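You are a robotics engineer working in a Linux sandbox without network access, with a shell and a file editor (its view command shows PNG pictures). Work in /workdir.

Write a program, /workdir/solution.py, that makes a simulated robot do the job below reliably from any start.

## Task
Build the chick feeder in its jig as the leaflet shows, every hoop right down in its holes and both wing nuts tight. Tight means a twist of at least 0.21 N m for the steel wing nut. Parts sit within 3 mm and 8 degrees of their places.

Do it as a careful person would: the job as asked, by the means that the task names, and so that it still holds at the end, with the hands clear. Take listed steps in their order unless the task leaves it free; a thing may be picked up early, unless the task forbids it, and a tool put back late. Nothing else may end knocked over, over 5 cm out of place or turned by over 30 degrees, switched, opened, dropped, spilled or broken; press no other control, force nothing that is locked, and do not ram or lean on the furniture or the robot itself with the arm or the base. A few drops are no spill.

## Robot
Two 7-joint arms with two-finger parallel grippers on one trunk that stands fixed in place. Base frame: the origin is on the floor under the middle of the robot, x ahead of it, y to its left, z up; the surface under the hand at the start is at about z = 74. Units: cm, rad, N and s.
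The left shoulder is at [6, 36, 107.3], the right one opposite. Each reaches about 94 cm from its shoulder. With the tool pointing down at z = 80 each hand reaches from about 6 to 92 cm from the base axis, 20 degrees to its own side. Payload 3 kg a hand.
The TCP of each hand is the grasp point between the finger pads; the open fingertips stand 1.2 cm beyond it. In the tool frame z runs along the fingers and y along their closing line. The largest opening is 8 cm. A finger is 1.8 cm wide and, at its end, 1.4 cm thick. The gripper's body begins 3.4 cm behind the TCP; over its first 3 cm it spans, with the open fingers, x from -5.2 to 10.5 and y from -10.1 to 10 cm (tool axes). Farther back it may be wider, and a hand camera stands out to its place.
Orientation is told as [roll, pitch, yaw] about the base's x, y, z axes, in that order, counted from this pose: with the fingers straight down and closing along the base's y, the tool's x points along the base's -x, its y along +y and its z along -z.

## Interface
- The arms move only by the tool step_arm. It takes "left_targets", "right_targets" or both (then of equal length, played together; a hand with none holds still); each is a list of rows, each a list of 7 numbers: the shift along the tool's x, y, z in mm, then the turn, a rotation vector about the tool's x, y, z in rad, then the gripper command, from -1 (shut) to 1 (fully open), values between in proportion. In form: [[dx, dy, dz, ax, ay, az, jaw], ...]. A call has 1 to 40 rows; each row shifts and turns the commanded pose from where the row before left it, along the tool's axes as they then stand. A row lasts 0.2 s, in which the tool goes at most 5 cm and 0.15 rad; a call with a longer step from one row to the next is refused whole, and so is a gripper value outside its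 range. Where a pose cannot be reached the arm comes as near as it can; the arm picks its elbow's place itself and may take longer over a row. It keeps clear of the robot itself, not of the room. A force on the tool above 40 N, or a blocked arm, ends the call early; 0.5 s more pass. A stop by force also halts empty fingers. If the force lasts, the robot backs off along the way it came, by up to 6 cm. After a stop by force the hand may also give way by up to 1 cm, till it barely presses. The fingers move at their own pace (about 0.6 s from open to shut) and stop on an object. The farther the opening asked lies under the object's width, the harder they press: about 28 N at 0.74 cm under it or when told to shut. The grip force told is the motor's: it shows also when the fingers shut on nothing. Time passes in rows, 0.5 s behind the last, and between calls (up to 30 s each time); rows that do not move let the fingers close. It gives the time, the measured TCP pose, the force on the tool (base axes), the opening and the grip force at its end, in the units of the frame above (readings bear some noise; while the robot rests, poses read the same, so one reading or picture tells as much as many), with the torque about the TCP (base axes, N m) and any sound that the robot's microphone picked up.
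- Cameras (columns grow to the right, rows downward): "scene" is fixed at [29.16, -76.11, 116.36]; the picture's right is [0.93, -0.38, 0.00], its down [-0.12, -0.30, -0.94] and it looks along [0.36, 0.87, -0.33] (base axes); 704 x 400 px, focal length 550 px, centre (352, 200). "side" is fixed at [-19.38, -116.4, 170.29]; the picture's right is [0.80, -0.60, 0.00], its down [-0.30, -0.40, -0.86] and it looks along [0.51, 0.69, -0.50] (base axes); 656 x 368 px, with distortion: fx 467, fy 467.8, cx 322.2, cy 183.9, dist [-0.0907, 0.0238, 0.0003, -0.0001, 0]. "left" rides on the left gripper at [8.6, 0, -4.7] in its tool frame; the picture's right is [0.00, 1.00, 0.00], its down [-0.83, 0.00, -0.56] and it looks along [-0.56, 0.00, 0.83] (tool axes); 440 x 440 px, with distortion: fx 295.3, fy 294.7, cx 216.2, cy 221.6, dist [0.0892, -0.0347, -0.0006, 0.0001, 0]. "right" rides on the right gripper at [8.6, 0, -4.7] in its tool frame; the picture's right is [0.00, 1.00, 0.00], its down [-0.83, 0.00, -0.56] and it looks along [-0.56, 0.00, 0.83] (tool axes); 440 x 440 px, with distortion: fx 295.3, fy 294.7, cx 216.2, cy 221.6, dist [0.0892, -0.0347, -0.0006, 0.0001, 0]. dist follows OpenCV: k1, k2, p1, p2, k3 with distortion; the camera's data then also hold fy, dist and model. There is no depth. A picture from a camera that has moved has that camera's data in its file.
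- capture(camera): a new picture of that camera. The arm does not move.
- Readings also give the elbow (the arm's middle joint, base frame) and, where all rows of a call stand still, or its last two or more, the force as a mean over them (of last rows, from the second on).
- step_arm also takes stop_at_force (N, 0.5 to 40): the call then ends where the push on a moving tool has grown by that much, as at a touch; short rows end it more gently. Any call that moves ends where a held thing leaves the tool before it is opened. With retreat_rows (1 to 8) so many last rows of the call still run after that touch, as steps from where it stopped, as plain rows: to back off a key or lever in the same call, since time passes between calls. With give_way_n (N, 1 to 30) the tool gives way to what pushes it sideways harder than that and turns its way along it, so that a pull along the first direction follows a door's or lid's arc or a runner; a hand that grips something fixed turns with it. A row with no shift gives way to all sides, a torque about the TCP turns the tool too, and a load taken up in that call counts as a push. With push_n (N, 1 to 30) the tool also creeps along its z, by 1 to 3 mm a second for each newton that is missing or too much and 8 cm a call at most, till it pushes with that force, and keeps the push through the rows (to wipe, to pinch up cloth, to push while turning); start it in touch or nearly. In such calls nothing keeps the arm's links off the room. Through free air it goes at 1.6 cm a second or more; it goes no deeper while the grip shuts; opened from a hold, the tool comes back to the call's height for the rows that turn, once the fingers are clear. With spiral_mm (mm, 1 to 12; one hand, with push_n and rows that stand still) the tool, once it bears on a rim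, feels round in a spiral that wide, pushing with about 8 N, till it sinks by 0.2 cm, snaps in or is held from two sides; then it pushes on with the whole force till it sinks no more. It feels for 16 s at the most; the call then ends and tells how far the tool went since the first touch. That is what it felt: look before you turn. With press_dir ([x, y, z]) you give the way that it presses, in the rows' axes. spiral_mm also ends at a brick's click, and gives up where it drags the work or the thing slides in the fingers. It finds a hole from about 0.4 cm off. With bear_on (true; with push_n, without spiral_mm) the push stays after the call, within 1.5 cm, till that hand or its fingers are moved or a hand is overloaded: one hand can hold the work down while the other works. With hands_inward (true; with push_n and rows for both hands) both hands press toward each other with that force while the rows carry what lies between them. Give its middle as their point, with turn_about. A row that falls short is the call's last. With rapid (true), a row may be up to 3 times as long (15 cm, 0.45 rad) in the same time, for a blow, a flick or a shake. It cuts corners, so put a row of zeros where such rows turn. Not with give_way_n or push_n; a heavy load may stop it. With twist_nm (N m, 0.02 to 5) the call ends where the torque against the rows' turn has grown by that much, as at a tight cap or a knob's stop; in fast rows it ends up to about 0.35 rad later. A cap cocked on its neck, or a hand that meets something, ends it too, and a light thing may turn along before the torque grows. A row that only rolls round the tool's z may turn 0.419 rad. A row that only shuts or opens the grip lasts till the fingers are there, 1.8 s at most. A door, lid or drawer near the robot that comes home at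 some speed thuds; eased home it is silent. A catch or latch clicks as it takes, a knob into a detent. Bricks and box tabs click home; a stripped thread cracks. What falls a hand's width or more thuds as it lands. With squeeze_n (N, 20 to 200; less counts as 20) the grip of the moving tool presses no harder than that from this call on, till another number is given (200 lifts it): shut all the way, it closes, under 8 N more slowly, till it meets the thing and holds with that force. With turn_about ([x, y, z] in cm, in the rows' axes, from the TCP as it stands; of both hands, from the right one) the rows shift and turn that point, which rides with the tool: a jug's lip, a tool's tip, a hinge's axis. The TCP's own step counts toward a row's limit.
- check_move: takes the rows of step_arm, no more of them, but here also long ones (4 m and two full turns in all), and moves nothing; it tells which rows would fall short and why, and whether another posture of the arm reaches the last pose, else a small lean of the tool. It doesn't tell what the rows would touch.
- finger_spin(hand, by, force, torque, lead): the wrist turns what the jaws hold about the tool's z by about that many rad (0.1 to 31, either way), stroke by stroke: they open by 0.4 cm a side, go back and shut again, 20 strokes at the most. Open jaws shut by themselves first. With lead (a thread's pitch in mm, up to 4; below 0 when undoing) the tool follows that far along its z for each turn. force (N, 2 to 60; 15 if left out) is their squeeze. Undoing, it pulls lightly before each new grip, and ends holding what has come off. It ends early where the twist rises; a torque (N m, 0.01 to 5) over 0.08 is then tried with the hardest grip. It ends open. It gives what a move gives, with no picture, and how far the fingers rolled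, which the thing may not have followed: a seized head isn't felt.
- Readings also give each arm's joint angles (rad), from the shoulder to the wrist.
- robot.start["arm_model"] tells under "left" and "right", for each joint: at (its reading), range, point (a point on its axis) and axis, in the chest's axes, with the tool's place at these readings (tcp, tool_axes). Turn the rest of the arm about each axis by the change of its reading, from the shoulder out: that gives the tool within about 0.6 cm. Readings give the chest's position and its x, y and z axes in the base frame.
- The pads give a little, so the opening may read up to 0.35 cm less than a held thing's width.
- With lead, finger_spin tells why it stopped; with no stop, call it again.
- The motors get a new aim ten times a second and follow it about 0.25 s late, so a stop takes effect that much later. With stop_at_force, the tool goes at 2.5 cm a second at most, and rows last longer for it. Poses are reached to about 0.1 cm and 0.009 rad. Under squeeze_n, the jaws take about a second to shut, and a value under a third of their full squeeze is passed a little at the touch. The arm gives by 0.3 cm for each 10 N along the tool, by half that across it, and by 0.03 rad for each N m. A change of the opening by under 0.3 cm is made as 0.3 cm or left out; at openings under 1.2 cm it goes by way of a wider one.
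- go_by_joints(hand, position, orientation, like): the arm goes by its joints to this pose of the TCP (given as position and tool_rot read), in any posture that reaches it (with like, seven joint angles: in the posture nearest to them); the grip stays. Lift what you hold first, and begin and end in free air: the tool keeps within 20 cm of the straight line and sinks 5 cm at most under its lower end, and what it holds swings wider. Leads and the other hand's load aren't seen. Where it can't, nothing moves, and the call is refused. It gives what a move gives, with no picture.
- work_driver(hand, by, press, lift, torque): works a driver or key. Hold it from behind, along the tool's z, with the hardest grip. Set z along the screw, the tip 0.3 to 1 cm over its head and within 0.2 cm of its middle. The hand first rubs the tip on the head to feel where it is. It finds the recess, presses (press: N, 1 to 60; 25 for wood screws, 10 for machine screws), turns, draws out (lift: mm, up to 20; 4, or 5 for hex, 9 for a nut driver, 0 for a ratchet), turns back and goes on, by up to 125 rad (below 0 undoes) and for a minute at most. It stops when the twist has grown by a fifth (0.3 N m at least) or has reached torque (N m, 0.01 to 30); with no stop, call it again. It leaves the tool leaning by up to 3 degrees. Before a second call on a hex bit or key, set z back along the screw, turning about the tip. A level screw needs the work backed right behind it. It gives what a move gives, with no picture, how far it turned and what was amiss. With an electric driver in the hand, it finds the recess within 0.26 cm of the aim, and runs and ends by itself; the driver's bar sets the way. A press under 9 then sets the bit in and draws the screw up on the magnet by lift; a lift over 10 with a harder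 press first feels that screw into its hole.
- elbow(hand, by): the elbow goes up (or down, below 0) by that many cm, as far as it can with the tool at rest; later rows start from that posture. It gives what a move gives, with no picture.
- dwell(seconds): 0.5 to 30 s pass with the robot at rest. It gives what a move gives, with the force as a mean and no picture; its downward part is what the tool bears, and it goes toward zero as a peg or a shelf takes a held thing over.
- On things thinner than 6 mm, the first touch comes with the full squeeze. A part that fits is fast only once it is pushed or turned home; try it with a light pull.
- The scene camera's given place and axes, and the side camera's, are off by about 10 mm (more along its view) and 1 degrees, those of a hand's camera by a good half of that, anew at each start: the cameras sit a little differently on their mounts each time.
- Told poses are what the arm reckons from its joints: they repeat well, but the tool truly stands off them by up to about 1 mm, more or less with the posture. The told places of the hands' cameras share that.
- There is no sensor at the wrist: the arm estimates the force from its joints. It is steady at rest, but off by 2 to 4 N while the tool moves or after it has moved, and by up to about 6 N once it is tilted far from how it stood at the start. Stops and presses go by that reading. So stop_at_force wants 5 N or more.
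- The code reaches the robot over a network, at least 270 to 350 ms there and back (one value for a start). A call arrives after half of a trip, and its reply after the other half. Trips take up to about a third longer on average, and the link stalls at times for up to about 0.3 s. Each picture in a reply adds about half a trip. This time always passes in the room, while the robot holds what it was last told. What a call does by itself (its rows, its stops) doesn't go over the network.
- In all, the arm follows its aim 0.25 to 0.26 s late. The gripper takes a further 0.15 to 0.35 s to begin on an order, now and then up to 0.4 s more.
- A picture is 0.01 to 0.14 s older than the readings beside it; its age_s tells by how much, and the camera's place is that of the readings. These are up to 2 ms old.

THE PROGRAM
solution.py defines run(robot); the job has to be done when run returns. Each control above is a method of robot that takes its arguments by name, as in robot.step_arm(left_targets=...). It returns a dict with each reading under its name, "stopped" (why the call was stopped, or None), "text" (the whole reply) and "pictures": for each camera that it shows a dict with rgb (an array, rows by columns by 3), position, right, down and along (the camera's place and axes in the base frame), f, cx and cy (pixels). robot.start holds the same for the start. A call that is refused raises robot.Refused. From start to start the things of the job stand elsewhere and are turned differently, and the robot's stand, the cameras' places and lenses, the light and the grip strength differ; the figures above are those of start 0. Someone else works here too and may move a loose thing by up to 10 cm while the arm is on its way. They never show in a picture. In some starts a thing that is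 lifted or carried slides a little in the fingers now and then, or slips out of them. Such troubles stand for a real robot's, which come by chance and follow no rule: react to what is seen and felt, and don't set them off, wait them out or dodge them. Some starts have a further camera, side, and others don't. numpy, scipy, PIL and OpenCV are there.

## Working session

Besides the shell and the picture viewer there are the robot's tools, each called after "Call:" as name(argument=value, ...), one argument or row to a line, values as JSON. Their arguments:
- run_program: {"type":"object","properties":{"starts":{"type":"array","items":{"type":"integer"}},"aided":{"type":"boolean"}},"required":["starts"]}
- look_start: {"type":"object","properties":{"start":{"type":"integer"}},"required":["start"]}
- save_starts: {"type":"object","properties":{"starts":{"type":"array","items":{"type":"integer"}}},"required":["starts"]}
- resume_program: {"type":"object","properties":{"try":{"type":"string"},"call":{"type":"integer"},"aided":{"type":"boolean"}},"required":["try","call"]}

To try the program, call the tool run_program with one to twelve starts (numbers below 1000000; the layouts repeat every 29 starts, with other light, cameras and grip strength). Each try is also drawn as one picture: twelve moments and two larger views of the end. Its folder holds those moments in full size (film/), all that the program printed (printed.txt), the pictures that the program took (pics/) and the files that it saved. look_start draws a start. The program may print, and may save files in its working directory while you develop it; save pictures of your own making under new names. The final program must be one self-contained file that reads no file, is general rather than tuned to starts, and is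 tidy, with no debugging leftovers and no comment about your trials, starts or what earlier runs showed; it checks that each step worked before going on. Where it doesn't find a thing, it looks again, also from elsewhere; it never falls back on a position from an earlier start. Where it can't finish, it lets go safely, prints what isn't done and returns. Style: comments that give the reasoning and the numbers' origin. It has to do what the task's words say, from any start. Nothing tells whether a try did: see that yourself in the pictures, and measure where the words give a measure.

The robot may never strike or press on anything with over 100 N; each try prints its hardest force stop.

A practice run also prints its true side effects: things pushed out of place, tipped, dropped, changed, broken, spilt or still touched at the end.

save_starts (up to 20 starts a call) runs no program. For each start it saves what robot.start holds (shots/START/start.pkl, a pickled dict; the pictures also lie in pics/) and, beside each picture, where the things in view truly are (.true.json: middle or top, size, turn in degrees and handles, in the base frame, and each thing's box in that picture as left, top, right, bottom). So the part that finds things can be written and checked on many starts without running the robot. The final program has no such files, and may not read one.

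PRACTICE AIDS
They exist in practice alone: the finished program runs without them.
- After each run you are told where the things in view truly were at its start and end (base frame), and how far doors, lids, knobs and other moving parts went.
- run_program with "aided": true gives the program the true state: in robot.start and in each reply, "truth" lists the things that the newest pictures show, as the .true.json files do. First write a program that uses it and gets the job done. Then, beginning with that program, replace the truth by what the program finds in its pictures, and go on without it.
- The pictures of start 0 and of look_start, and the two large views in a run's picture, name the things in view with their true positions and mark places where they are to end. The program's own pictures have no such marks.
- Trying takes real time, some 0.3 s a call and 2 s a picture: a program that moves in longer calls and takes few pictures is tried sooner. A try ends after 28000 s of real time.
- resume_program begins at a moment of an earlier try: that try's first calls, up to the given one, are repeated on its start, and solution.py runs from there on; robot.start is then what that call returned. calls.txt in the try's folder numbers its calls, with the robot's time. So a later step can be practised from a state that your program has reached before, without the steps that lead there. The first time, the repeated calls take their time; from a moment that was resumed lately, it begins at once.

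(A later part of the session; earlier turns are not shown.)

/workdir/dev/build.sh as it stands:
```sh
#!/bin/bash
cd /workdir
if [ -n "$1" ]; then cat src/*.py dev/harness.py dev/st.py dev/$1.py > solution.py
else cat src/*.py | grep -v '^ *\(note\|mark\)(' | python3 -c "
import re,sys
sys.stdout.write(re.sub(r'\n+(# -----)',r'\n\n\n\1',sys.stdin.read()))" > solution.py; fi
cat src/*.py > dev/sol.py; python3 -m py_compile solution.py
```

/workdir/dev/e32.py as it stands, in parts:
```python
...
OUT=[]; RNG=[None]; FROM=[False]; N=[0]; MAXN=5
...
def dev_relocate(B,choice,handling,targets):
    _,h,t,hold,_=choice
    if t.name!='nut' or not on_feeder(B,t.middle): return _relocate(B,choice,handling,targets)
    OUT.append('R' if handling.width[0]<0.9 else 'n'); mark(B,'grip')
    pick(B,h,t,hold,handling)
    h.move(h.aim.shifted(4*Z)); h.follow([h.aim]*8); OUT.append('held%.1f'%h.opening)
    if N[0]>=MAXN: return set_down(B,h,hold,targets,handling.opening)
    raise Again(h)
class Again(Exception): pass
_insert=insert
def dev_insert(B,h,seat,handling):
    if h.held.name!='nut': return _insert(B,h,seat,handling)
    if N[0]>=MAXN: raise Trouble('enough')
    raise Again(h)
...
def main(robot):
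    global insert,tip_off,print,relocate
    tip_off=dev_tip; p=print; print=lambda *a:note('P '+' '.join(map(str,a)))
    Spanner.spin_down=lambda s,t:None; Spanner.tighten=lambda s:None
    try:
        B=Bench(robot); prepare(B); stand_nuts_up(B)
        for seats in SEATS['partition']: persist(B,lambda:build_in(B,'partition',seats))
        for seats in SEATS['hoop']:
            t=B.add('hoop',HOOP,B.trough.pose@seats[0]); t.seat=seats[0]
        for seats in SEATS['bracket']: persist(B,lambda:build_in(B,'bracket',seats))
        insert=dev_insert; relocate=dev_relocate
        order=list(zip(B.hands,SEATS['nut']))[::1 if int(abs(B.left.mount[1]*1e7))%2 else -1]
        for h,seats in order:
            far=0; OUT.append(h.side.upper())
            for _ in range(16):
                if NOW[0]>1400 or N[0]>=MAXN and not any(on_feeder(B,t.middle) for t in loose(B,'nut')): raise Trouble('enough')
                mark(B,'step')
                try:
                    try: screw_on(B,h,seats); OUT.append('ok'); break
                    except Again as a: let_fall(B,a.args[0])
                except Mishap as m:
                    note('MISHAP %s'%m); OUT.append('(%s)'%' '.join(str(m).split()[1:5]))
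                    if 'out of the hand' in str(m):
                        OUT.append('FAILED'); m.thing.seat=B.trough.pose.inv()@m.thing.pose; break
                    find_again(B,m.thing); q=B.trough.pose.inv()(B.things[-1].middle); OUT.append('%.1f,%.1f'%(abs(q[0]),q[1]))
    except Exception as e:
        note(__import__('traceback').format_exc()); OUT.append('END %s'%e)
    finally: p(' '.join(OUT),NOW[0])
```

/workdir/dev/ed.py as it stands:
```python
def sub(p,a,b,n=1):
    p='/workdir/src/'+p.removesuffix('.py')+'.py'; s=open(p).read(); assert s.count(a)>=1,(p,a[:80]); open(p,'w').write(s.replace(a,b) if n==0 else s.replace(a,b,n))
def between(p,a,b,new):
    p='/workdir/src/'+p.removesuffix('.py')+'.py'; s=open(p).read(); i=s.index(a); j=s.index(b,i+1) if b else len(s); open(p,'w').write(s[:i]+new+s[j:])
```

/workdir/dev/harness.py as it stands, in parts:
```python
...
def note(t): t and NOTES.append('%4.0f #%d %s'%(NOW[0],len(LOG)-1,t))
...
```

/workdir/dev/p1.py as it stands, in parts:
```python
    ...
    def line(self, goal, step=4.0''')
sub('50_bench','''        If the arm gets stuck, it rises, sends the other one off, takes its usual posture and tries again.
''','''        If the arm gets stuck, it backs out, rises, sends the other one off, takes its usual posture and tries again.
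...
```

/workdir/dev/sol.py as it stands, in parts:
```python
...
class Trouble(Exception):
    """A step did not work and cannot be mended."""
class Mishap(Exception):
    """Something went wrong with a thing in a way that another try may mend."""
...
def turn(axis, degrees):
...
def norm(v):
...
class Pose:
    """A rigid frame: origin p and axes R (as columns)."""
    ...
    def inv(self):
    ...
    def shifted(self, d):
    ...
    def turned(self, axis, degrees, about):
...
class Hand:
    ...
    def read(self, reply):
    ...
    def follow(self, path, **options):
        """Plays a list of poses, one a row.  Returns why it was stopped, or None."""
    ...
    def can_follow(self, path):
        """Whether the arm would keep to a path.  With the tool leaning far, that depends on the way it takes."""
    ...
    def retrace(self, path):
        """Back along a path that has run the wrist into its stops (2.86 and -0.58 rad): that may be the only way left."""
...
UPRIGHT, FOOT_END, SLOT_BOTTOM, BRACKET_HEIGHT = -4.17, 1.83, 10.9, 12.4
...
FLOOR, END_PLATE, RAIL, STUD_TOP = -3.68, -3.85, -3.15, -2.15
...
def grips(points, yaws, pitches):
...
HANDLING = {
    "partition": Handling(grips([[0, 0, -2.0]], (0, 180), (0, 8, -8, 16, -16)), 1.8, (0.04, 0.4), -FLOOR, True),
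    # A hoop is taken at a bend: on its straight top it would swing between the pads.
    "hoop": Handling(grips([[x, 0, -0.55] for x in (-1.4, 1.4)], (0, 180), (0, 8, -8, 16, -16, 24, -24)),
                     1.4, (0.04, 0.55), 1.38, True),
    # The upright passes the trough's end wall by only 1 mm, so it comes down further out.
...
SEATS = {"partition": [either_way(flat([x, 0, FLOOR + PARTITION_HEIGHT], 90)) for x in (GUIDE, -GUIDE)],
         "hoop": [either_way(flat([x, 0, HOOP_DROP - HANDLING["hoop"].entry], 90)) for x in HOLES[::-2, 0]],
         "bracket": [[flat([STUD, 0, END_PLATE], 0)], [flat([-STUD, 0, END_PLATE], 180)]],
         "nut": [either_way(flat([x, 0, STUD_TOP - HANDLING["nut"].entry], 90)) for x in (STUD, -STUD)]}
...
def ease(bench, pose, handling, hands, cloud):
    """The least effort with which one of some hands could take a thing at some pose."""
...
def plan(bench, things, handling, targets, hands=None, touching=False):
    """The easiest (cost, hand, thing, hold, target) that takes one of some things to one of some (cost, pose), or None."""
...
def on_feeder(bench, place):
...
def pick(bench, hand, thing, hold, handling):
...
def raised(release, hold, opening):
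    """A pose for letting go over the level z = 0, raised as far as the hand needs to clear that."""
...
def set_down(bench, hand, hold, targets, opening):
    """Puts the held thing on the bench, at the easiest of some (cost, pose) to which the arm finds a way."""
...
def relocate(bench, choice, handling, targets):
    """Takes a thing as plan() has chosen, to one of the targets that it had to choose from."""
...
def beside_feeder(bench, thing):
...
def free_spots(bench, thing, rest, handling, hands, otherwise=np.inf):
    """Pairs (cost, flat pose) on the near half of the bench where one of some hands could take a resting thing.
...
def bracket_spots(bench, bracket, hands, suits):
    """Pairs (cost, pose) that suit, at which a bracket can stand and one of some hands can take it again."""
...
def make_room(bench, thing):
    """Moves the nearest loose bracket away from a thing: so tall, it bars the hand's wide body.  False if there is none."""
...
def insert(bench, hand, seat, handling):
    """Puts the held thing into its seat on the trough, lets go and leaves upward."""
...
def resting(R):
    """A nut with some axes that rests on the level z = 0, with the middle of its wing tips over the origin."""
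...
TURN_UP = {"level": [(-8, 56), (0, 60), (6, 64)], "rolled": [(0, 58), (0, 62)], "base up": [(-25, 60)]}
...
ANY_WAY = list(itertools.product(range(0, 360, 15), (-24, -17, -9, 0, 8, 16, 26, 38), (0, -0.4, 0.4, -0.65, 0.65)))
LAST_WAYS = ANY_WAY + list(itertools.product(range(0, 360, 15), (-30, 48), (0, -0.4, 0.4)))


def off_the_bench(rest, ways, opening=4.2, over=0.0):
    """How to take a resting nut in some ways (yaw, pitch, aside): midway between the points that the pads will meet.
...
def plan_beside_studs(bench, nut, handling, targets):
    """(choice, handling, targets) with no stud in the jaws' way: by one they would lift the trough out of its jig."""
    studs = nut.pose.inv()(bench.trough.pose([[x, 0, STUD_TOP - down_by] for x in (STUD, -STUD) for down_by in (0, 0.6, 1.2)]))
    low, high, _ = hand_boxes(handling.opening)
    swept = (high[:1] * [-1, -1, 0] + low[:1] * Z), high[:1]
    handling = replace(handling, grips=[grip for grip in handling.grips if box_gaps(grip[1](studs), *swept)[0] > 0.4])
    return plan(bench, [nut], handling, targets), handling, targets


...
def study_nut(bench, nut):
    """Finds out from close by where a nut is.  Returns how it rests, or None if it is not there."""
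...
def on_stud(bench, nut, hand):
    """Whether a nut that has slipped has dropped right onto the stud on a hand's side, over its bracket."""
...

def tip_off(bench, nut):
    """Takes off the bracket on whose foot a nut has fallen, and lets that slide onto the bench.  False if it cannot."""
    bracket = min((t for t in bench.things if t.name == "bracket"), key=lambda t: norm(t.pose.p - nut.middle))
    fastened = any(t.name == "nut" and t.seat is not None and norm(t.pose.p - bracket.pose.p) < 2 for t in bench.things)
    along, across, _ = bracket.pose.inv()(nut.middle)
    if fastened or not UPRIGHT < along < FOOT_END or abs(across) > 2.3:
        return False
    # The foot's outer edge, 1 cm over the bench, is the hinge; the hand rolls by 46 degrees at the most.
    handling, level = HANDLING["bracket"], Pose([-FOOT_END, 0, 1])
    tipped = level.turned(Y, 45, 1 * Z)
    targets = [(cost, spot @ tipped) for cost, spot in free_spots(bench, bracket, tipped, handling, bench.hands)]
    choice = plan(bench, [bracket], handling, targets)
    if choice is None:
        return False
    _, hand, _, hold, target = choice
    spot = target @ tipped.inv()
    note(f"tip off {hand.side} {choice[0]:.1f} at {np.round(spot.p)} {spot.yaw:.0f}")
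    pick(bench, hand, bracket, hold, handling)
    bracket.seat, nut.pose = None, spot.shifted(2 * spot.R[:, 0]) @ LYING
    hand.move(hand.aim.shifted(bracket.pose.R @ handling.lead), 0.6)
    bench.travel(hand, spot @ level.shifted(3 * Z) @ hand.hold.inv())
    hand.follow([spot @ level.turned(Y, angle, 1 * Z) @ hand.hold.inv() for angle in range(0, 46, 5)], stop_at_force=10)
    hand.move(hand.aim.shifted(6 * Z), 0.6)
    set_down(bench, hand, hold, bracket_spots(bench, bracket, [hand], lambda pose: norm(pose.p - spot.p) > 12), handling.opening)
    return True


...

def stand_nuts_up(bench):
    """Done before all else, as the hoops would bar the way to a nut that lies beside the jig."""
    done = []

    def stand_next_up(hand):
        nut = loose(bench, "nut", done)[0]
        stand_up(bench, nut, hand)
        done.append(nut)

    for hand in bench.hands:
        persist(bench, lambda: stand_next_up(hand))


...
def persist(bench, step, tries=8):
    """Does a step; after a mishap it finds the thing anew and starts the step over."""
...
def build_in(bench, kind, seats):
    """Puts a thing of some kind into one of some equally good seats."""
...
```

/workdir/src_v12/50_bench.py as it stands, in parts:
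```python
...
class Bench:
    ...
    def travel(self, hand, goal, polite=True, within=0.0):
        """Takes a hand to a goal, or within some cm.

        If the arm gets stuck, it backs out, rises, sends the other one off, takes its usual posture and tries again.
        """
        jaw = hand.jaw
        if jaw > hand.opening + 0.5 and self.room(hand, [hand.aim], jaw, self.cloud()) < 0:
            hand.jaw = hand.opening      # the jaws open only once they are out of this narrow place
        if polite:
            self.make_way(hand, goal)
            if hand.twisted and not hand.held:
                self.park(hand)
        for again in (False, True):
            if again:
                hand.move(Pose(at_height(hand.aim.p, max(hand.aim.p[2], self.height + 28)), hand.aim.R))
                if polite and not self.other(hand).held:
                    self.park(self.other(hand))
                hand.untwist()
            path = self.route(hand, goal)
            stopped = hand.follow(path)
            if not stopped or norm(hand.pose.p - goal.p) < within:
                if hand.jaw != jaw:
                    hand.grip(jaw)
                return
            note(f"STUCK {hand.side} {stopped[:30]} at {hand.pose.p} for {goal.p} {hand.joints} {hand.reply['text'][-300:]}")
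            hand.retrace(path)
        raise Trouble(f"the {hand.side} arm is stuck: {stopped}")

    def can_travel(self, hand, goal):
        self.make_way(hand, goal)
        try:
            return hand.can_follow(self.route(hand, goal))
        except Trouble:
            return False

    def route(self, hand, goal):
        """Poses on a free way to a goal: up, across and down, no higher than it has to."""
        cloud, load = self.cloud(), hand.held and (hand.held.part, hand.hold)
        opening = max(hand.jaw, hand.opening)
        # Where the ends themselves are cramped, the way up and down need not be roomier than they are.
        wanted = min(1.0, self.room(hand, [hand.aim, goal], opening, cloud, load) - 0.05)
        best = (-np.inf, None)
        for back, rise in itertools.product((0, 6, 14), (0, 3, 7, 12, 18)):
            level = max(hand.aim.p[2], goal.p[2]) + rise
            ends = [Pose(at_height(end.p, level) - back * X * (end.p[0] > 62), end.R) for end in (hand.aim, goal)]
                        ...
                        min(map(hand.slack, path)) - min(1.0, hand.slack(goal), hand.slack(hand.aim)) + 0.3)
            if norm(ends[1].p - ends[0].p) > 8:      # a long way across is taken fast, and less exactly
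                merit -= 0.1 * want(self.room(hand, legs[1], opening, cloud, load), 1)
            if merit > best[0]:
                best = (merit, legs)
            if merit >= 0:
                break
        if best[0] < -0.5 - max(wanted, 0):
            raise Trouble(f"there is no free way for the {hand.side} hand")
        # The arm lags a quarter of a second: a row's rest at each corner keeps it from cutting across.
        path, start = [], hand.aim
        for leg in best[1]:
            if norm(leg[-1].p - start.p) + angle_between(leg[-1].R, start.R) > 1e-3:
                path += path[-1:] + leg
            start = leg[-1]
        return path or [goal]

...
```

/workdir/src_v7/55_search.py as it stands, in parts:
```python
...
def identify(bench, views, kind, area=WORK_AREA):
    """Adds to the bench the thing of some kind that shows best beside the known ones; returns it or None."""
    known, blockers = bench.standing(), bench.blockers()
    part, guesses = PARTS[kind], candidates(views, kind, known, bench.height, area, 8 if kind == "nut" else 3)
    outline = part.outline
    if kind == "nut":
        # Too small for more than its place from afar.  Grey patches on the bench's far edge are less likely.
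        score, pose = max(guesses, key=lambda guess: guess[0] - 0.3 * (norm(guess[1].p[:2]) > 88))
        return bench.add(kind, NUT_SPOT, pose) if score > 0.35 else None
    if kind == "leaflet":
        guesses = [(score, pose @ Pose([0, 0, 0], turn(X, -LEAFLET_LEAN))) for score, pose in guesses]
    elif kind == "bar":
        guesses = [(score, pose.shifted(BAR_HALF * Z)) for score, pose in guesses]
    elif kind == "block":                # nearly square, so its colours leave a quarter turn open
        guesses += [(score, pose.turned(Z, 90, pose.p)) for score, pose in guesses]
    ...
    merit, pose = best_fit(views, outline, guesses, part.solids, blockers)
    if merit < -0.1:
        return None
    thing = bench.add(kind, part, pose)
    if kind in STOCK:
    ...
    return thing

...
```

View /workdir/runs/068_start10/film.png

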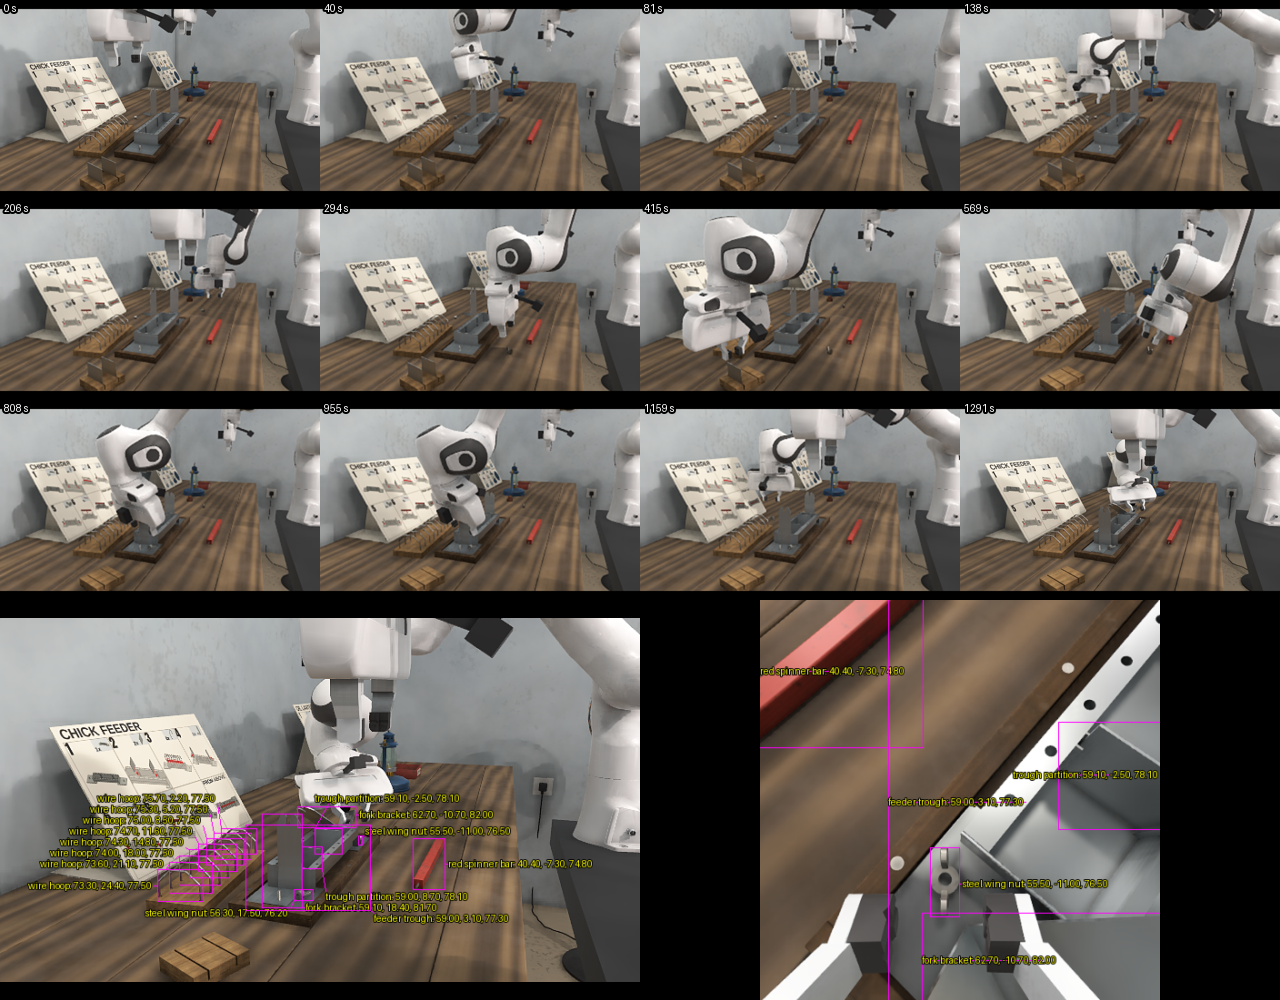

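```bash
cd /workdir && python3 - <<'E'
import sys; sys.path.insert(0,'dev')
from ed import *
between('70_nuts','def tip_off(bench, nut):','def stand_nuts_up(','''def take_bracket_off(bench, nut):
    """Sets aside the bracket on or by whose foot a nut has fallen, tipping that onto the bench.  False if there is none."""
    bracket = min((t for t in bench.things if t.name == "bracket"), key=lambda t: norm(t.pose.p - nut.middle))
    fastened = any(t.name == "nut" and t.seat is not None and norm(t.pose.p - bracket.pose.p) < 2 for t in bench.things)
    along, across, _ = bracket.pose.inv()(nut.middle)
    on_foot = UPRIGHT < along < FOOT_END and abs(across) < 2.3
    if fastened or not on_foot and (bracket.seat is None or np.hypot(along, across) > 8):
        return False
    # The foot's outer edge, 1 cm over the bench, is the hinge; the hand rolls by 46 degrees at the most.
    handling, level = HANDLING["bracket"], Pose([-FOOT_END, 0, 1])
    tipped = level.turned(Y, 45, 1 * Z)
    targets = [(cost, spot @ tipped) for cost, spot in free_spots(bench, bracket, tipped, handling, bench.hands)]
    choice = plan(bench, [bracket], handling, targets)
    if choice is None:
        return False
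    _, hand, _, hold, target = choice
    spot = target @ tipped.inv()
    note(f"tip off {on_foot} {hand.side} {choice[0]:.1f} at {np.round(spot.p)} {spot.yaw:.0f}")
    pick(bench, hand, bracket, hold, handling)
    bracket.seat = None
    if on_foot:
        nut.pose = spot.shifted(2 * spot.R[:, 0]) @ LYING
    hand.move(hand.aim.shifted(bracket.pose.R @ handling.lead), 0.6)
    bench.travel(hand, spot @ level.shifted(3 * Z) @ hand.hold.inv())
    hand.follow([spot @ level.turned(Y, angle, 1 * Z) @ hand.hold.inv() for angle in range(0, 46, 5)], stop_at_force=10)
    hand.move(hand.aim.shifted(6 * Z), 0.6)
    clear = lambda pose: min(norm(pose.p - spot.p), norm(pose.p - nut.middle) - 3) > 12
    set_down(bench, hand, hold, bracket_spots(bench, bracket, [hand], clear), handling.opening)
    return True


def plan_turning_up(bench, nut, rest, spots):
    """The easiest (choice, handling, targets) that stands a lying nut up at one of some spots, or None if all are hard."""
    plans = []
    for take, leave in TURN_UP["base up" if rest.R[2, 2] < -0.2 else "rolled" if abs(rest.R[2, 0]) > 0.12 else "level"]:
        handling = off_the_bench(rest, [(90, take, 0)])
        release = raised(resting(turn(X, take - leave) @ rest.R), handling.grips[0][1], handling.opening)
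        targets = [(cost + (leave - 56) / 3, spot @ release) for cost, spot in spots]
        plans.append(plan_beside_studs(bench, nut, handling, targets))
    return min((found for found in plans if found and found[0][0] < 15), key=lambda found: found[0][0], default=None)


def stand_up(bench, nut, hand):
    """Moves and turns a nut until it stands upright where a hand can take it.  Returns False if it is hemmed in."""
    to_stud = STANDING, HANDLING["nut"], [hand]
    to_turn = LYING, off_the_bench(LYING, [(90, -25, 0)]), bench.hands
    for _ in range(8):
        rest = study_nut(bench, nut)
        if rest is None:
            raise Mishap(nut, "is not where it seemed to be")
        upright = rest.R[2, 2] > 0.7
        handy = upright and ease(bench, nut.pose, HANDLING["nut"], [hand], beside_feeder(bench, nut)) < 2.5
        if handy or on_stud(bench, nut, hand):
            return True
        move = None if upright else plan_turning_up(bench, nut, rest, free_spots(bench, nut, *to_stud, otherwise=6))
        if move is None:
            # It is only moved for now, to where there is room for the next step.
            targets = [(cost, spot @ rest) for cost, spot in free_spots(bench, nut, *(to_stud if upright else to_turn))]
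            moves = (plan_beside_studs(bench, nut, off_the_bench(rest, *way), targets) for way in ROOMY_TO_NARROW)
            move = next(moves)
            # A narrow grip beside a bracket may knock that off its stud.
            if (move is None or move[0][0] > 12) and take_bracket_off(bench, nut):
                continue
            move = move or next(filter(None, moves), None)
        if move:
            note(f"plan nut move {move[0][1].side} {move[0][0]:.1f} {len(move[1].grips)} to {np.round(move[0][4].p)} {move[0][4].yaw:.0f}")
            relocate(bench, *move)
        elif not make_room(bench, nut):
            break
    return False


''')
sub('70_nuts','''LAST_WAYS = ANY_WAY + list(itertools.product(range(0, 360, 15), (-30, 48), (0, -0.4, 0.4)))
''','''LAST_WAYS = ANY_WAY + list(itertools.product(range(0, 360, 15), (-30, 48), (0, -0.4, 0.4)))
ROOMY_TO_NARROW = (ANY_WAY, 4.2), (LAST_WAYS, 3.7), (LAST_WAYS, 2.8), (LAST_WAYS, 3.0, RAIL - END_PLATE)
''')
sub('70_nuts','''    """(choice, handling, targets) with no stud in the jaws' way: by one they would lift the trough out of its jig."""''',
'''    """(choice, handling, targets) with no stud in the jaws' way, or None: by a stud they would lift the trough."""''')
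sub('70_nuts','''    return plan(bench, [nut], handling, targets), handling, targets
''','''    choice = plan(bench, [nut], handling, targets)
    return choice and (choice, handling, targets)
''')
sub('50_bench','''            stopped = hand.follow(path)
            if not stopped or''','''            stopped = hand.follow(path) if path else "there is no free way"
            if not stopped or''')
sub('50_bench','''            hand.retrace(path)
        raise''','''            if path:
                hand.retrace(path)
        raise''')
sub('50_bench','''        try:
            return hand.can_follow(self.route(hand, goal))
        except Trouble:
            return False
''','''        path = self.route(hand, goal)
        return bool(path) and hand.can_follow(path)
''')
sub('50_bench','''up, across and down, no higher than it has to."""''','''up, across and down, no higher than it has to.  None if there is no such way."""''')
sub('50_bench','''            raise Trouble(f"there is no free way for the {hand.side} hand")
''','''            return None
''')
E
grep -n "route(" src/*.py; grep -n "except Trouble\|except (Trouble" src/*.py; sed -i 's/tip_off/take_bracket_off/g' dev/e31.py dev/e32.py; sed -n 60,100p src/50_bench.py; sed -n 152,185p src/55_search.py
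```

```text
src/50_bench.py:82:            path = self.route(hand, goal)
src/50_bench.py:95:        path = self.route(hand, goal)
src/50_bench.py:98:    def route(self, hand, goal):
src/90_run.py:115:        except (Trouble, Mishap, bench.robot.Refused) as trouble:
                least = min(least, (box_gaps((pose @ hold).inv()(cloud), *bounds)[0] - 0.3) / 3,
                            (pose @ hold)(part.cloud)[:, 2].min() - self.height - 0.3)
        return least

    def travel(self, hand, goal, polite=True, within=0.0):
        """Takes a hand to a goal, or within some cm.

        If the arm gets stuck, it backs out, rises, sends the other one off, takes its usual posture and tries again.
        """
        jaw = hand.jaw
        if jaw > hand.opening + 0.5 and self.room(hand, [hand.aim], jaw, self.cloud()) < 0:
            hand.jaw = hand.opening      # the jaws open only once they are out of this narrow place
        if polite:
            self.make_way(hand, goal)
            if hand.twisted and not hand.held:
                self.park(hand)
        for again in (False, True):
            if again:
                hand.move(Pose(at_height(hand.aim.p, max(hand.aim.p[2], self.height + 28)), hand.aim.R))
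                if polite and not self.other(hand).held:
                    self.park(self.other(hand))
                hand.untwist()
            path = self.route(hand, goal)
            stopped = hand.follow(path) if path else "there is no free way"
            if not stopped or norm(hand.pose.p - goal.p) < within:
                if hand.jaw != jaw:
                    hand.grip(jaw)
                return
            note(f"STUCK {hand.side} {stopped[:30]} at {hand.pose.p} for {goal.p} {hand.joints} {hand.reply['text'][-300:]}")
            if path:
                hand.retrace(path)
        raise Trouble(f"the {hand.side} arm is stuck: {stopped}")

    def can_travel(self, hand, goal):
        self.make_way(hand, goal)
        path = self.route(hand, goal)
        return bool(path) and hand.can_follow(path)

    def route(self, hand, goal):
        """Poses on a free way to a goal: up, across and down, no higher than it has to.  None if there is no such way."""
        cloud, load = self.cloud(), hand.held and (hand.held.part, hand.hold)
def close_looks(bench, hand, thing, target, count=2, nearest=15.0):
    """Pictures of a spot on a thing, from as near as there is room and from sides well apart."""
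    cloud, blockers, options = bench.cloud(), bench.blockers([thing]), []
    for distance, yaw, pitch in itertools.product(nearest + np.array([0, 4, 8, 13]), range(-120, 121, 30), (-10, 5, 20, 35)):
        pose = viewpoint(target, distance, yaw, pitch)
        eye = pose(CAMERA_AT)
        if hand.slack(pose) > 1.5 and pose.p[2] > target[2] + 3:
            options.append((distance + abs(yaw) / 30 + abs(pitch - 5) / 10, pose, (eye - target) / distance))
    spot = target + [[0, 0, 0.5], [1.2, 0, 0], [-1.2, 0, 0], [0, 1.2, 0], [0, -1.2, 0]]
    spot = spot[[all(box_gaps(pose.inv()([point]), low[None], high[None])[0] > 0.4 for pose, low, high in blockers)
                 for point in spot]]
    views, taken = [], []
    for _, pose, way in sorted(options, key=lambda option: option[0]):
        if (all(way @ other < np.cos(np.radians(32)) for other in taken) and not hidden(spot, pose(CAMERA_AT), blockers).any()
                and bench.room(hand, [pose], 8, cloud) > 0.8):
            hand.jaw = 8.0
            bench.travel(hand, pose)
            views.append(hand.look())
            taken.append(way)
            if len(views) == count:
                break
    return views or overview(bench, hand, [(*target[:2], 22)], 30)


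def match_shape(views, pieces, material, rests, centre, reach, known, step=0.06):
    """Slides the silhouette of some convex pieces over close pictures, for each of some poses that they may rest in.

    Returns (share, pose), the best first; the share of the silhouette that shows the material runs from -1 to 1.
    """
    middle = np.vstack(pieces).mean(0)
    size = 1.5 * norm(np.vstack(pieces) - middle).max()
    level = Pose(at_height(centre, np.mean([rest(middle)[2] for rest in rests])))
    grid, n = patch(level, reach + size, reach + size, step), int(size / step)
    maps = [view.sample(np.where(covered(view, known, 1), -0.1, view.material(material)).astype(np.float32), grid)
```

```bash
cd /workdir && python3 - <<'E'
import sys; sys.path.insert(0,'dev')
from ed import *
sub('70_nuts','''        handy = upright and ease(bench, nut.pose, HANDLING["nut"], [hand], beside_feeder(bench, nut)) < 2.5
''','''        handy = (upright and not on_feeder(bench, nut.middle)
                 and ease(bench, nut.pose, HANDLING["nut"], [hand], beside_feeder(bench, nut)) < 2.5)
''')
s=open('dev/e32.py').read()
s=s.replace("    if N[0]>=MAXN: return set_down(B,h,hold,targets,handling.opening)\n    raise Again(h)\n","    return set_down(B,h,hold,targets,handling.opening)\n")
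s=s.replace("        for seats in SEATS['partition']: persist(B,lambda:build_in(B,'partition',seats))\n","")
s=s.replace("NOW[0]>1400 or","NOW[0]>1250 or").replace("    if N[0]>=MAXN: raise Trouble('enough')","    OUT.append('DONE')\n    if N[0]>=MAXN or NOW[0]>1100: raise Trouble('enough')")
open('dev/e34.py','w').write(s)
E
bash dev/build.sh e34
```

```text
(no output)
```

Call:
run_program(
  starts=[2,3,9,10,12,13],
  aided=true,
)

```text
start 2: the program ran to its end; ended at 1152 s after 479 calls; force stops 1, the hardest at 40 N; side effects: feeder nut1 is still touched; picture: runs/069_start2/film.png
truly, at the start (base frame, cm): trough partition middle [58.3, 29.9, 77.2], turned -89.0 degrees; trough partition middle [58.3, 25.9, 77.2], turned -89.0 degrees; wire hoop middle [73.5, 24.0, 77.5], turned -95.0 degrees; wire hoop middle [73.3, 20.7, 77.5], turned -95.0 degrees; wire hoop middle [73.0, 17.5, 77.5], turned -95.0 degrees; wire hoop middle [72.7, 14.3, 77.5], turned -95.0 degrees; wire hoop middle [72.5, 11.1, 77.5], turned -95.0 degrees; wire hoop middle [72.2, 8.1, 77.5], turned -95.0 degrees; wire hoop middle [72.0, 4.8, 77.5], turned -95.0 degrees; wire hoop middle [71.7, 1.7, 77.5], turned -95.0 degrees; fork bracket middle [38.2, -25.6, 80.2], turned 153.0 degrees; fork bracket middle [44.3, -12.5, 80.2], turned 135.0 degrees; red spinner bar middle [77.6, -15.9, 74.8], turned 89.0 degrees; steel wing nut middle [68.3, -7.5, 74.7], turned -33.0 degrees; steel wing nut middle [71.9, -15.5, 75.0], turned -129.0 degrees; feeder trough middle [59.0, -2.0, 77.3], turned -90.0 degrees
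truly, at the end (base frame, cm): trough partition middle [58.3, 29.9, 77.2], turned -89.0 degrees; trough partition middle [58.3, 25.9, 77.2], turned -89.0 degrees; wire hoop middle [73.5, 24.0, 77.5], turned -95.0 degrees; wire hoop middle [73.3, 20.7, 77.5], turned -95.0 degrees; wire hoop middle [73.0, 17.5, 77.5], turned -95.0 degrees; wire hoop middle [72.7, 14.3, 77.5], turned -95.0 degrees; wire hoop middle [72.5, 11.1, 77.5], turned -95.0 degrees; wire hoop middle [72.2, 8.1, 77.5], turned -95.0 degrees; wire hoop middle [72.0, 4.8, 77.5], turned -95.0 degrees; wire hoop middle [71.7, 1.7, 77.5], turned -95.0 degrees; fork bracket middle [58.9, -17.3, 81.7], turned -90.0 degrees; fork bracket middle [59.0, 13.4, 81.7], turned 90.0 degrees; red spinner bar middle [77.6, -15.9, 74.8], turned 89.0 degrees; steel wing nut middle [36.8, 0.7, 75.0], turned 66.0 degrees; steel wing nut middle [39.9, -21.0, 76.9], turned -135.0 degrees; feeder trough middle [59.0, -2.0, 77.3], turned -90.0 degrees
LEFT (nut is not where) 2.7,22.1 (nut is out of) FAILED RIGHT DONE | 16.6,-2.3 TIP (nut is not where) 17.5,-3.2 notip R held1.4 DONE END enough 1151.9

start 3: the program ran to its end; ended at 1206 s after 534 calls; force stops 0; side effects: feeder nut1 is still touched; picture: runs/069_start3/film.png
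truly, at the start (base frame, cm): trough partition middle [64.1, 24.0, 77.2], turned -113.0 degrees; trough partition middle [62.5, 20.3, 77.2], turned -113.0 degrees; wire hoop middle [80.1, 24.4, 77.5], turned -100.0 degrees; wire hoop middle [79.5, 21.1, 77.5], turned -100.0 degrees; wire hoop middle [79.0, 18.0, 77.5], turned -100.0 degrees; wire hoop middle [78.4, 14.8, 77.5], turned -100.0 degrees; wire hoop middle [77.8, 11.7, 77.5], turned -100.0 degrees; wire hoop middle [77.3, 8.6, 77.5], turned -100.0 degrees; wire hoop middle [76.7, 5.4, 77.5], turned -100.0 degrees; wire hoop middle [76.1, 2.3, 77.5], turned -100.0 degrees; fork bracket middle [74.8, -9.2, 80.2], turned -75.0 degrees; fork bracket middle [46.8, -8.6, 80.2], turned -168.0 degrees; red spinner bar middle [64.8, -33.0, 74.8], turned -4.0 degrees; steel wing nut middle [71.9, -19.2, 74.7], turned 57.0 degrees; steel wing nut middle [81.8, -26.7, 74.7], turned -88.0 degrees; feeder trough middle [64.0, -7.0, 77.3], turned -90.0 degrees
truly, at the end (base frame, cm): trough partition middle [64.1, 24.0, 77.2], turned -113.0 degrees; trough partition middle [62.5, 20.3, 77.2], turned -113.0 degrees; wire hoop middle [80.1, 24.4, 77.5], turned -100.0 degrees; wire hoop middle [79.5, 21.1, 77.5], turned -100.0 degrees; wire hoop middle [79.0, 18.0, 77.5], turned -100.0 degrees; wire hoop middle [78.4, 14.8, 77.5], turned -100.0 degrees; wire hoop middle [77.8, 11.7, 77.5], turned -100.0 degrees; wire hoop middle [77.3, 8.6, 77.5], turned -100.0 degrees; wire hoop middle [76.7, 5.4, 77.5], turned -100.0 degrees; wire hoop middle [76.1, 2.3, 77.5], turned -100.0 degrees; fork bracket middle [64.0, -22.3, 81.7], turned -91.0 degrees; fork bracket middle [64.0, 8.3, 81.7], turned 90.0 degrees; red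 spinner bar middle [64.8, -33.0, 74.8], turned -4.0 degrees; steel wing nut middle [49.5, 0.6, 75.0], turned 69.0 degrees; steel wing nut middle [40.2, -20.9, 76.9], turned 34.0 degrees; feeder trough middle [64.0, -7.0, 77.3], turned -90.0 degrees
LEFT (nut is out of) FAILED RIGHT DONE | 15.8,-3.0 TIP notip n (nut could not be) 15.7,-3.1 notip n (nut was not between) 14.9,-1.9 n held3.0 (nut is not where) 21.9,15.5 DONE | 16.8,2.6 TIP notip n held1.2 DONE END enough 1206.1

start 9: the program ran to its end; ended at 1234 s after 534 calls; force stops 1, the hardest at 40 N; side effects: feeder nut1 is still touched; picture: runs/069_start9/film.png
truly, at the start (base frame, cm): trough partition middle [57.1, 26.2, 77.2], turned -83.0 degrees; trough partition middle [57.5, 22.2, 77.2], turned -83.0 degrees; wire hoop middle [76.6, 20.3, 77.5], turned -101.0 degrees; wire hoop middle [76.0, 17.0, 77.5], turned -101.0 degrees; wire hoop middle [75.4, 13.9, 77.5], turned -101.0 degrees; wire hoop middle [74.8, 10.7, 77.5], turned -101.0 degrees; wire hoop middle [74.2, 7.6, 77.5], turned -101.0 degrees; wire hoop middle [73.6, 4.5, 77.5], turned -101.0 degrees; wire hoop middle [73.0, 1.3, 77.5], turned -101.0 degrees; wire hoop middle [72.5, -1.8, 77.5], turned -101.0 degrees; fork bracket middle [53.2, -39.6, 80.2], turned -31.0 degrees; fork bracket middle [71.7, -36.8, 80.2], turned -152.0 degrees; red spinner bar middle [44.7, -1.4, 74.8], turned 74.0 degrees; steel wing nut middle [72.0, -15.8, 74.7], turned 60.0 degrees; steel wing nut middle [72.5, -26.9, 74.7], turned -145.0 degrees; partition block middle [57.3, 24.2, 75.0], turned -83.0 degrees
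truly, at the end (base frame, cm): trough partition middle [57.1, 26.2, 77.2], turned -83.0 degrees; trough partition middle [57.5, 22.2, 77.2], turned -83.0 degrees; wire hoop middle [76.6, 20.3, 77.5], turned -101.0 degrees; wire hoop middle [76.0, 17.0, 77.5], turned -101.0 degrees; wire hoop middle [75.4, 13.9, 77.5], turned -101.0 degrees; wire hoop middle [74.8, 10.7, 77.5], turned -101.0 degrees; wire hoop middle [74.2, 7.6, 77.5], turned -101.0 degrees; wire hoop middle [73.6, 4.5, 77.5], turned -101.0 degrees; wire hoop middle [73.0, 1.3, 77.5], turned -101.0 degrees; wire hoop middle [72.5, -1.8, 77.5], turned -101.0 degrees; fork bracket middle [59.0, -22.4, 81.7], turned -90.0 degrees; fork bracket middle [59.0, 8.2, 81.7], turned 90.0 degrees; red spinner bar middle [44.7, -1.4, 74.8], turned 74.0 degrees; steel wing nut middle [40.2, 7.0, 75.0], turned -45.0 degrees; steel wing nut middle [40.2, -34.0, 76.9], turned -163.0 degrees; feeder trough middle [59.0, -7.1, 77.3], turned -90.0 degrees
RIGHT DONE | 17.0,-2.9 TIP notip n held1.2 DONE | 16.3,-2.7 TIP notip n held1.2 DONE | 14.0,3.2 TIP notip R (nut was not between) 14.9,3.1 notip R held0.8 DONE END enough 1234.0

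start 10: the program ran to its end; ended at 1192 s after 517 calls; force stops 1, the hardest at 40 N; side effects: feeder nut0 is still touched; picture: runs/069_start10/film.png
truly, at the start (base frame, cm): trough partition middle [61.5, 39.0, 77.2], turned -110.0 degrees; trough partition middle [60.1, 35.2, 77.2], turned -110.0 degrees; wire hoop middle [73.3, 24.4, 77.5], turned -84.0 degrees; wire hoop middle [73.6, 21.1, 77.5], turned -84.0 degrees; wire hoop middle [74.0, 18.0, 77.5], turned -84.0 degrees; wire hoop middle [74.3, 14.8, 77.5], turned -84.0 degrees; wire hoop middle [74.7, 11.6, 77.5], turned -84.0 degrees; wire hoop middle [75.0, 8.5, 77.5], turned -84.0 degrees; wire hoop middle [75.3, 5.2, 77.5], turned -84.0 degrees; wire hoop middle [75.7, 2.2, 77.5], turned -84.0 degrees; fork bracket middle [61.7, -26.3, 80.2], turned 116.0 degrees; fork bracket middle [73.2, -21.8, 80.2], turned -22.0 degrees; red spinner bar middle [40.4, -7.3, 74.8], turned 88.0 degrees; steel wing nut middle [77.8, -5.5, 74.7], turned 26.0 degrees; steel wing nut middle [75.8, -13.7, 74.7], turned -70.0 degrees; partition block middle [60.8, 37.1, 75.0], turned -110.0 degrees
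truly, at the end (base frame, cm): trough partition middle [61.5, 39.0, 77.2], turned -110.0 degrees; trough partition middle [60.1, 35.2, 77.2], turned -110.0 degrees; wire hoop middle [73.3, 24.4, 77.5], turned -84.0 degrees; wire hoop middle [73.6, 21.1, 77.5], turned -84.0 degrees; wire hoop middle [74.0, 18.0, 77.5], turned -84.0 degrees; wire hoop middle [74.3, 14.8, 77.5], turned -84.0 degrees; wire hoop middle [74.7, 11.6, 77.5], turned -84.0 degrees; wire hoop middle [75.0, 8.5, 77.5], turned -84.0 degrees; wire hoop middle [75.3, 5.2, 77.5], turned -84.0 degrees; wire hoop middle [75.7, 2.2, 77.5], turned -84.0 degrees; fork bracket middle [59.0, 18.4, 81.7], turned 90.0 degrees; fork bracket middle [58.9, -12.2, 81.7], turned -90.0 degrees; red spinner bar middle [40.4, -7.3, 74.8], turned 88.0 degrees; steel wing nut middle [57.2, -41.8, 77.0], turned 169.0 degrees; steel wing nut middle [46.5, 21.7, 75.0], turned -24.0 degrees; rusty burner middle [61.5, -55.0, 75.9], turned -90.0 degrees
RIGHT DONE | 14.7,3.1 TIP notip R (nut was not between) 14.3,3.5 notip R held1.2 DONE | 16.1,-2.6 TIP notip n held1.2 DONE END enough 1192.2

start 12: the program ran to its end; ended at 1395 s after 585 calls; force stops 0; side effects: feeder nut0 is still touched; picture: runs/069_start12/film.png
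truly, at the start (base frame, cm): trough partition middle [57.1, 25.6, 77.2], turned -126.0 degrees; trough partition middle [54.7, 22.4, 77.2], turned -126.0 degrees; wire hoop middle [72.1, 21.0, 77.5], turned -79.0 degrees; wire hoop middle [72.7, 17.8, 77.5], turned -79.0 degrees; wire hoop middle [73.3, 14.6, 77.5], turned -79.0 degrees; wire hoop middle [73.8, 11.5, 77.5], turned -79.0 degrees; wire hoop middle [74.4, 8.3, 77.5], turned -79.0 degrees; wire hoop middle [75.0, 5.3, 77.5], turned -79.0 degrees; wire hoop middle [75.6, 2.0, 77.5], turned -79.0 degrees; wire hoop middle [76.2, -1.0, 77.5], turned -79.0 degrees; fork bracket middle [48.7, -18.2, 80.2], turned 134.0 degrees; fork bracket middle [54.5, -35.4, 80.2], turned -39.0 degrees; red spinner bar middle [79.3, -19.3, 74.8], turned -99.0 degrees; steel wing nut middle [68.2, -19.3, 74.7], turned -102.0 degrees; steel wing nut middle [72.8, -17.5, 74.7], turned -98.0 degrees; partition block middle [55.9, 24.0, 75.0], turned -126.0 degrees
truly, at the end (base frame, cm): trough partition middle [57.1, 25.6, 77.2], turned -126.0 degrees; trough partition middle [54.7, 22.4, 77.2], turned -126.0 degrees; wire hoop middle [72.1, 21.0, 77.5], turned -79.0 degrees; wire hoop middle [72.7, 17.8, 77.5], turned -79.0 degrees; wire hoop middle [73.3, 14.6, 77.5], turned -79.0 degrees; wire hoop middle [73.8, 11.5, 77.5], turned -79.0 degrees; wire hoop middle [74.4, 8.3, 77.5], turned -79.0 degrees; wire hoop middle [75.0, 5.3, 77.5], turned -79.0 degrees; wire hoop middle [75.6, 2.0, 77.5], turned -79.0 degrees; wire hoop middle [76.2, -1.0, 77.5], turned -79.0 degrees; fork bracket middle [59.1, 8.5, 81.7], turned 91.0 degrees; fork bracket middle [59.0, -22.3, 81.7], turned -90.0 degrees; red spinner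 bar middle [79.3, -19.3, 74.8], turned -99.0 degrees; steel wing nut middle [39.9, -20.2, 77.0], turned -158.0 degrees; steel wing nut middle [40.0, -6.3, 75.0], turned 1.0 degrees; feeder trough middle [59.0, -6.9, 77.3], turned -90.0 degrees
RIGHT DONE | 16.1,2.5 TIP notip n held1.2 DONE | 15.8,-2.9 TIP notip n held1.2 DONE | 16.8,-2.3 TIP (nut is not where) 18.0,-3.5 notip R (nut was not between) 17.8,-3.5 notip R held0.9 DONE END enough 1395.3

start 13: the program ran to its end; ended at 1272 s after 524 calls; force stops 0; side effects: feeder nut0 is still touched; picture: runs/069_start13/film.png
truly, at the start (base frame, cm): trough partition middle [48.2, 19.5, 77.2], turned -111.0 degrees; trough partition middle [46.8, 15.8, 77.2], turned -111.0 degrees; wire hoop middle [77.1, 28.4, 77.5], turned -93.0 degrees; wire hoop middle [76.9, 25.1, 77.5], turned -93.0 degrees; wire hoop middle [76.8, 21.9, 77.5], turned -93.0 degrees; wire hoop middle [76.6, 18.7, 77.5], turned -93.0 degrees; wire hoop middle [76.5, 15.5, 77.5], turned -93.0 degrees; wire hoop middle [76.3, 12.4, 77.5], turned -93.0 degrees; wire hoop middle [76.2, 9.1, 77.5], turned -93.0 degrees; wire hoop middle [76.0, 6.0, 77.5], turned -93.0 degrees; fork bracket middle [69.3, -19.7, 80.2], turned 42.0 degrees; fork bracket middle [46.5, -19.9, 80.2], turned 66.0 degrees; red spinner bar middle [77.2, -21.1, 74.8], turned -91.0 degrees; steel wing nut middle [69.8, -11.5, 74.7], turned -112.0 degrees; steel wing nut middle [61.8, -25.8, 74.7], turned 178.0 degrees; feeder trough middle [59.0, -2.0, 77.3], turned -90.0 degrees
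truly, at the end (base frame, cm): trough partition middle [48.2, 19.5, 77.2], turned -111.0 degrees; trough partition middle [46.8, 15.8, 77.2], turned -111.0 degrees; wire hoop middle [77.1, 28.4, 77.5], turned -93.0 degrees; wire hoop middle [76.9, 25.1, 77.5], turned -93.0 degrees; wire hoop middle [76.8, 21.9, 77.5], turned -93.0 degrees; wire hoop middle [76.6, 18.7, 77.5], turned -93.0 degrees; wire hoop middle [76.5, 15.5, 77.5], turned -93.0 degrees; wire hoop middle [76.3, 12.4, 77.5], turned -93.0 degrees; wire hoop middle [76.2, 9.1, 77.5], turned -93.0 degrees; wire hoop middle [76.0, 6.0, 77.5], turned -93.0 degrees; fork bracket middle [59.0, -17.3, 81.7], turned -90.0 degrees; fork bracket middle [58.8, 13.3, 81.7], turned 90.0 degrees; red spinner bar middle [77.2, -21.1, 74.8], turned -91.0 degrees; steel wing nut middle [58.9, 34.9, 77.0], turned -180.0 degrees; steel wing nut middle [50.9, -35.0, 75.0], turned -90.0 degrees; partition block middle [47.5, 17.7, 75.0], turned -111.0 degrees
LEFT DONE | 15.5,-2.6 TIP notip n held1.2 (bracket slipped out of) 9.8,-0.1 DONE | 16.3,-2.9 TIP notip n held1.2 DONE END enough 1271.4
```

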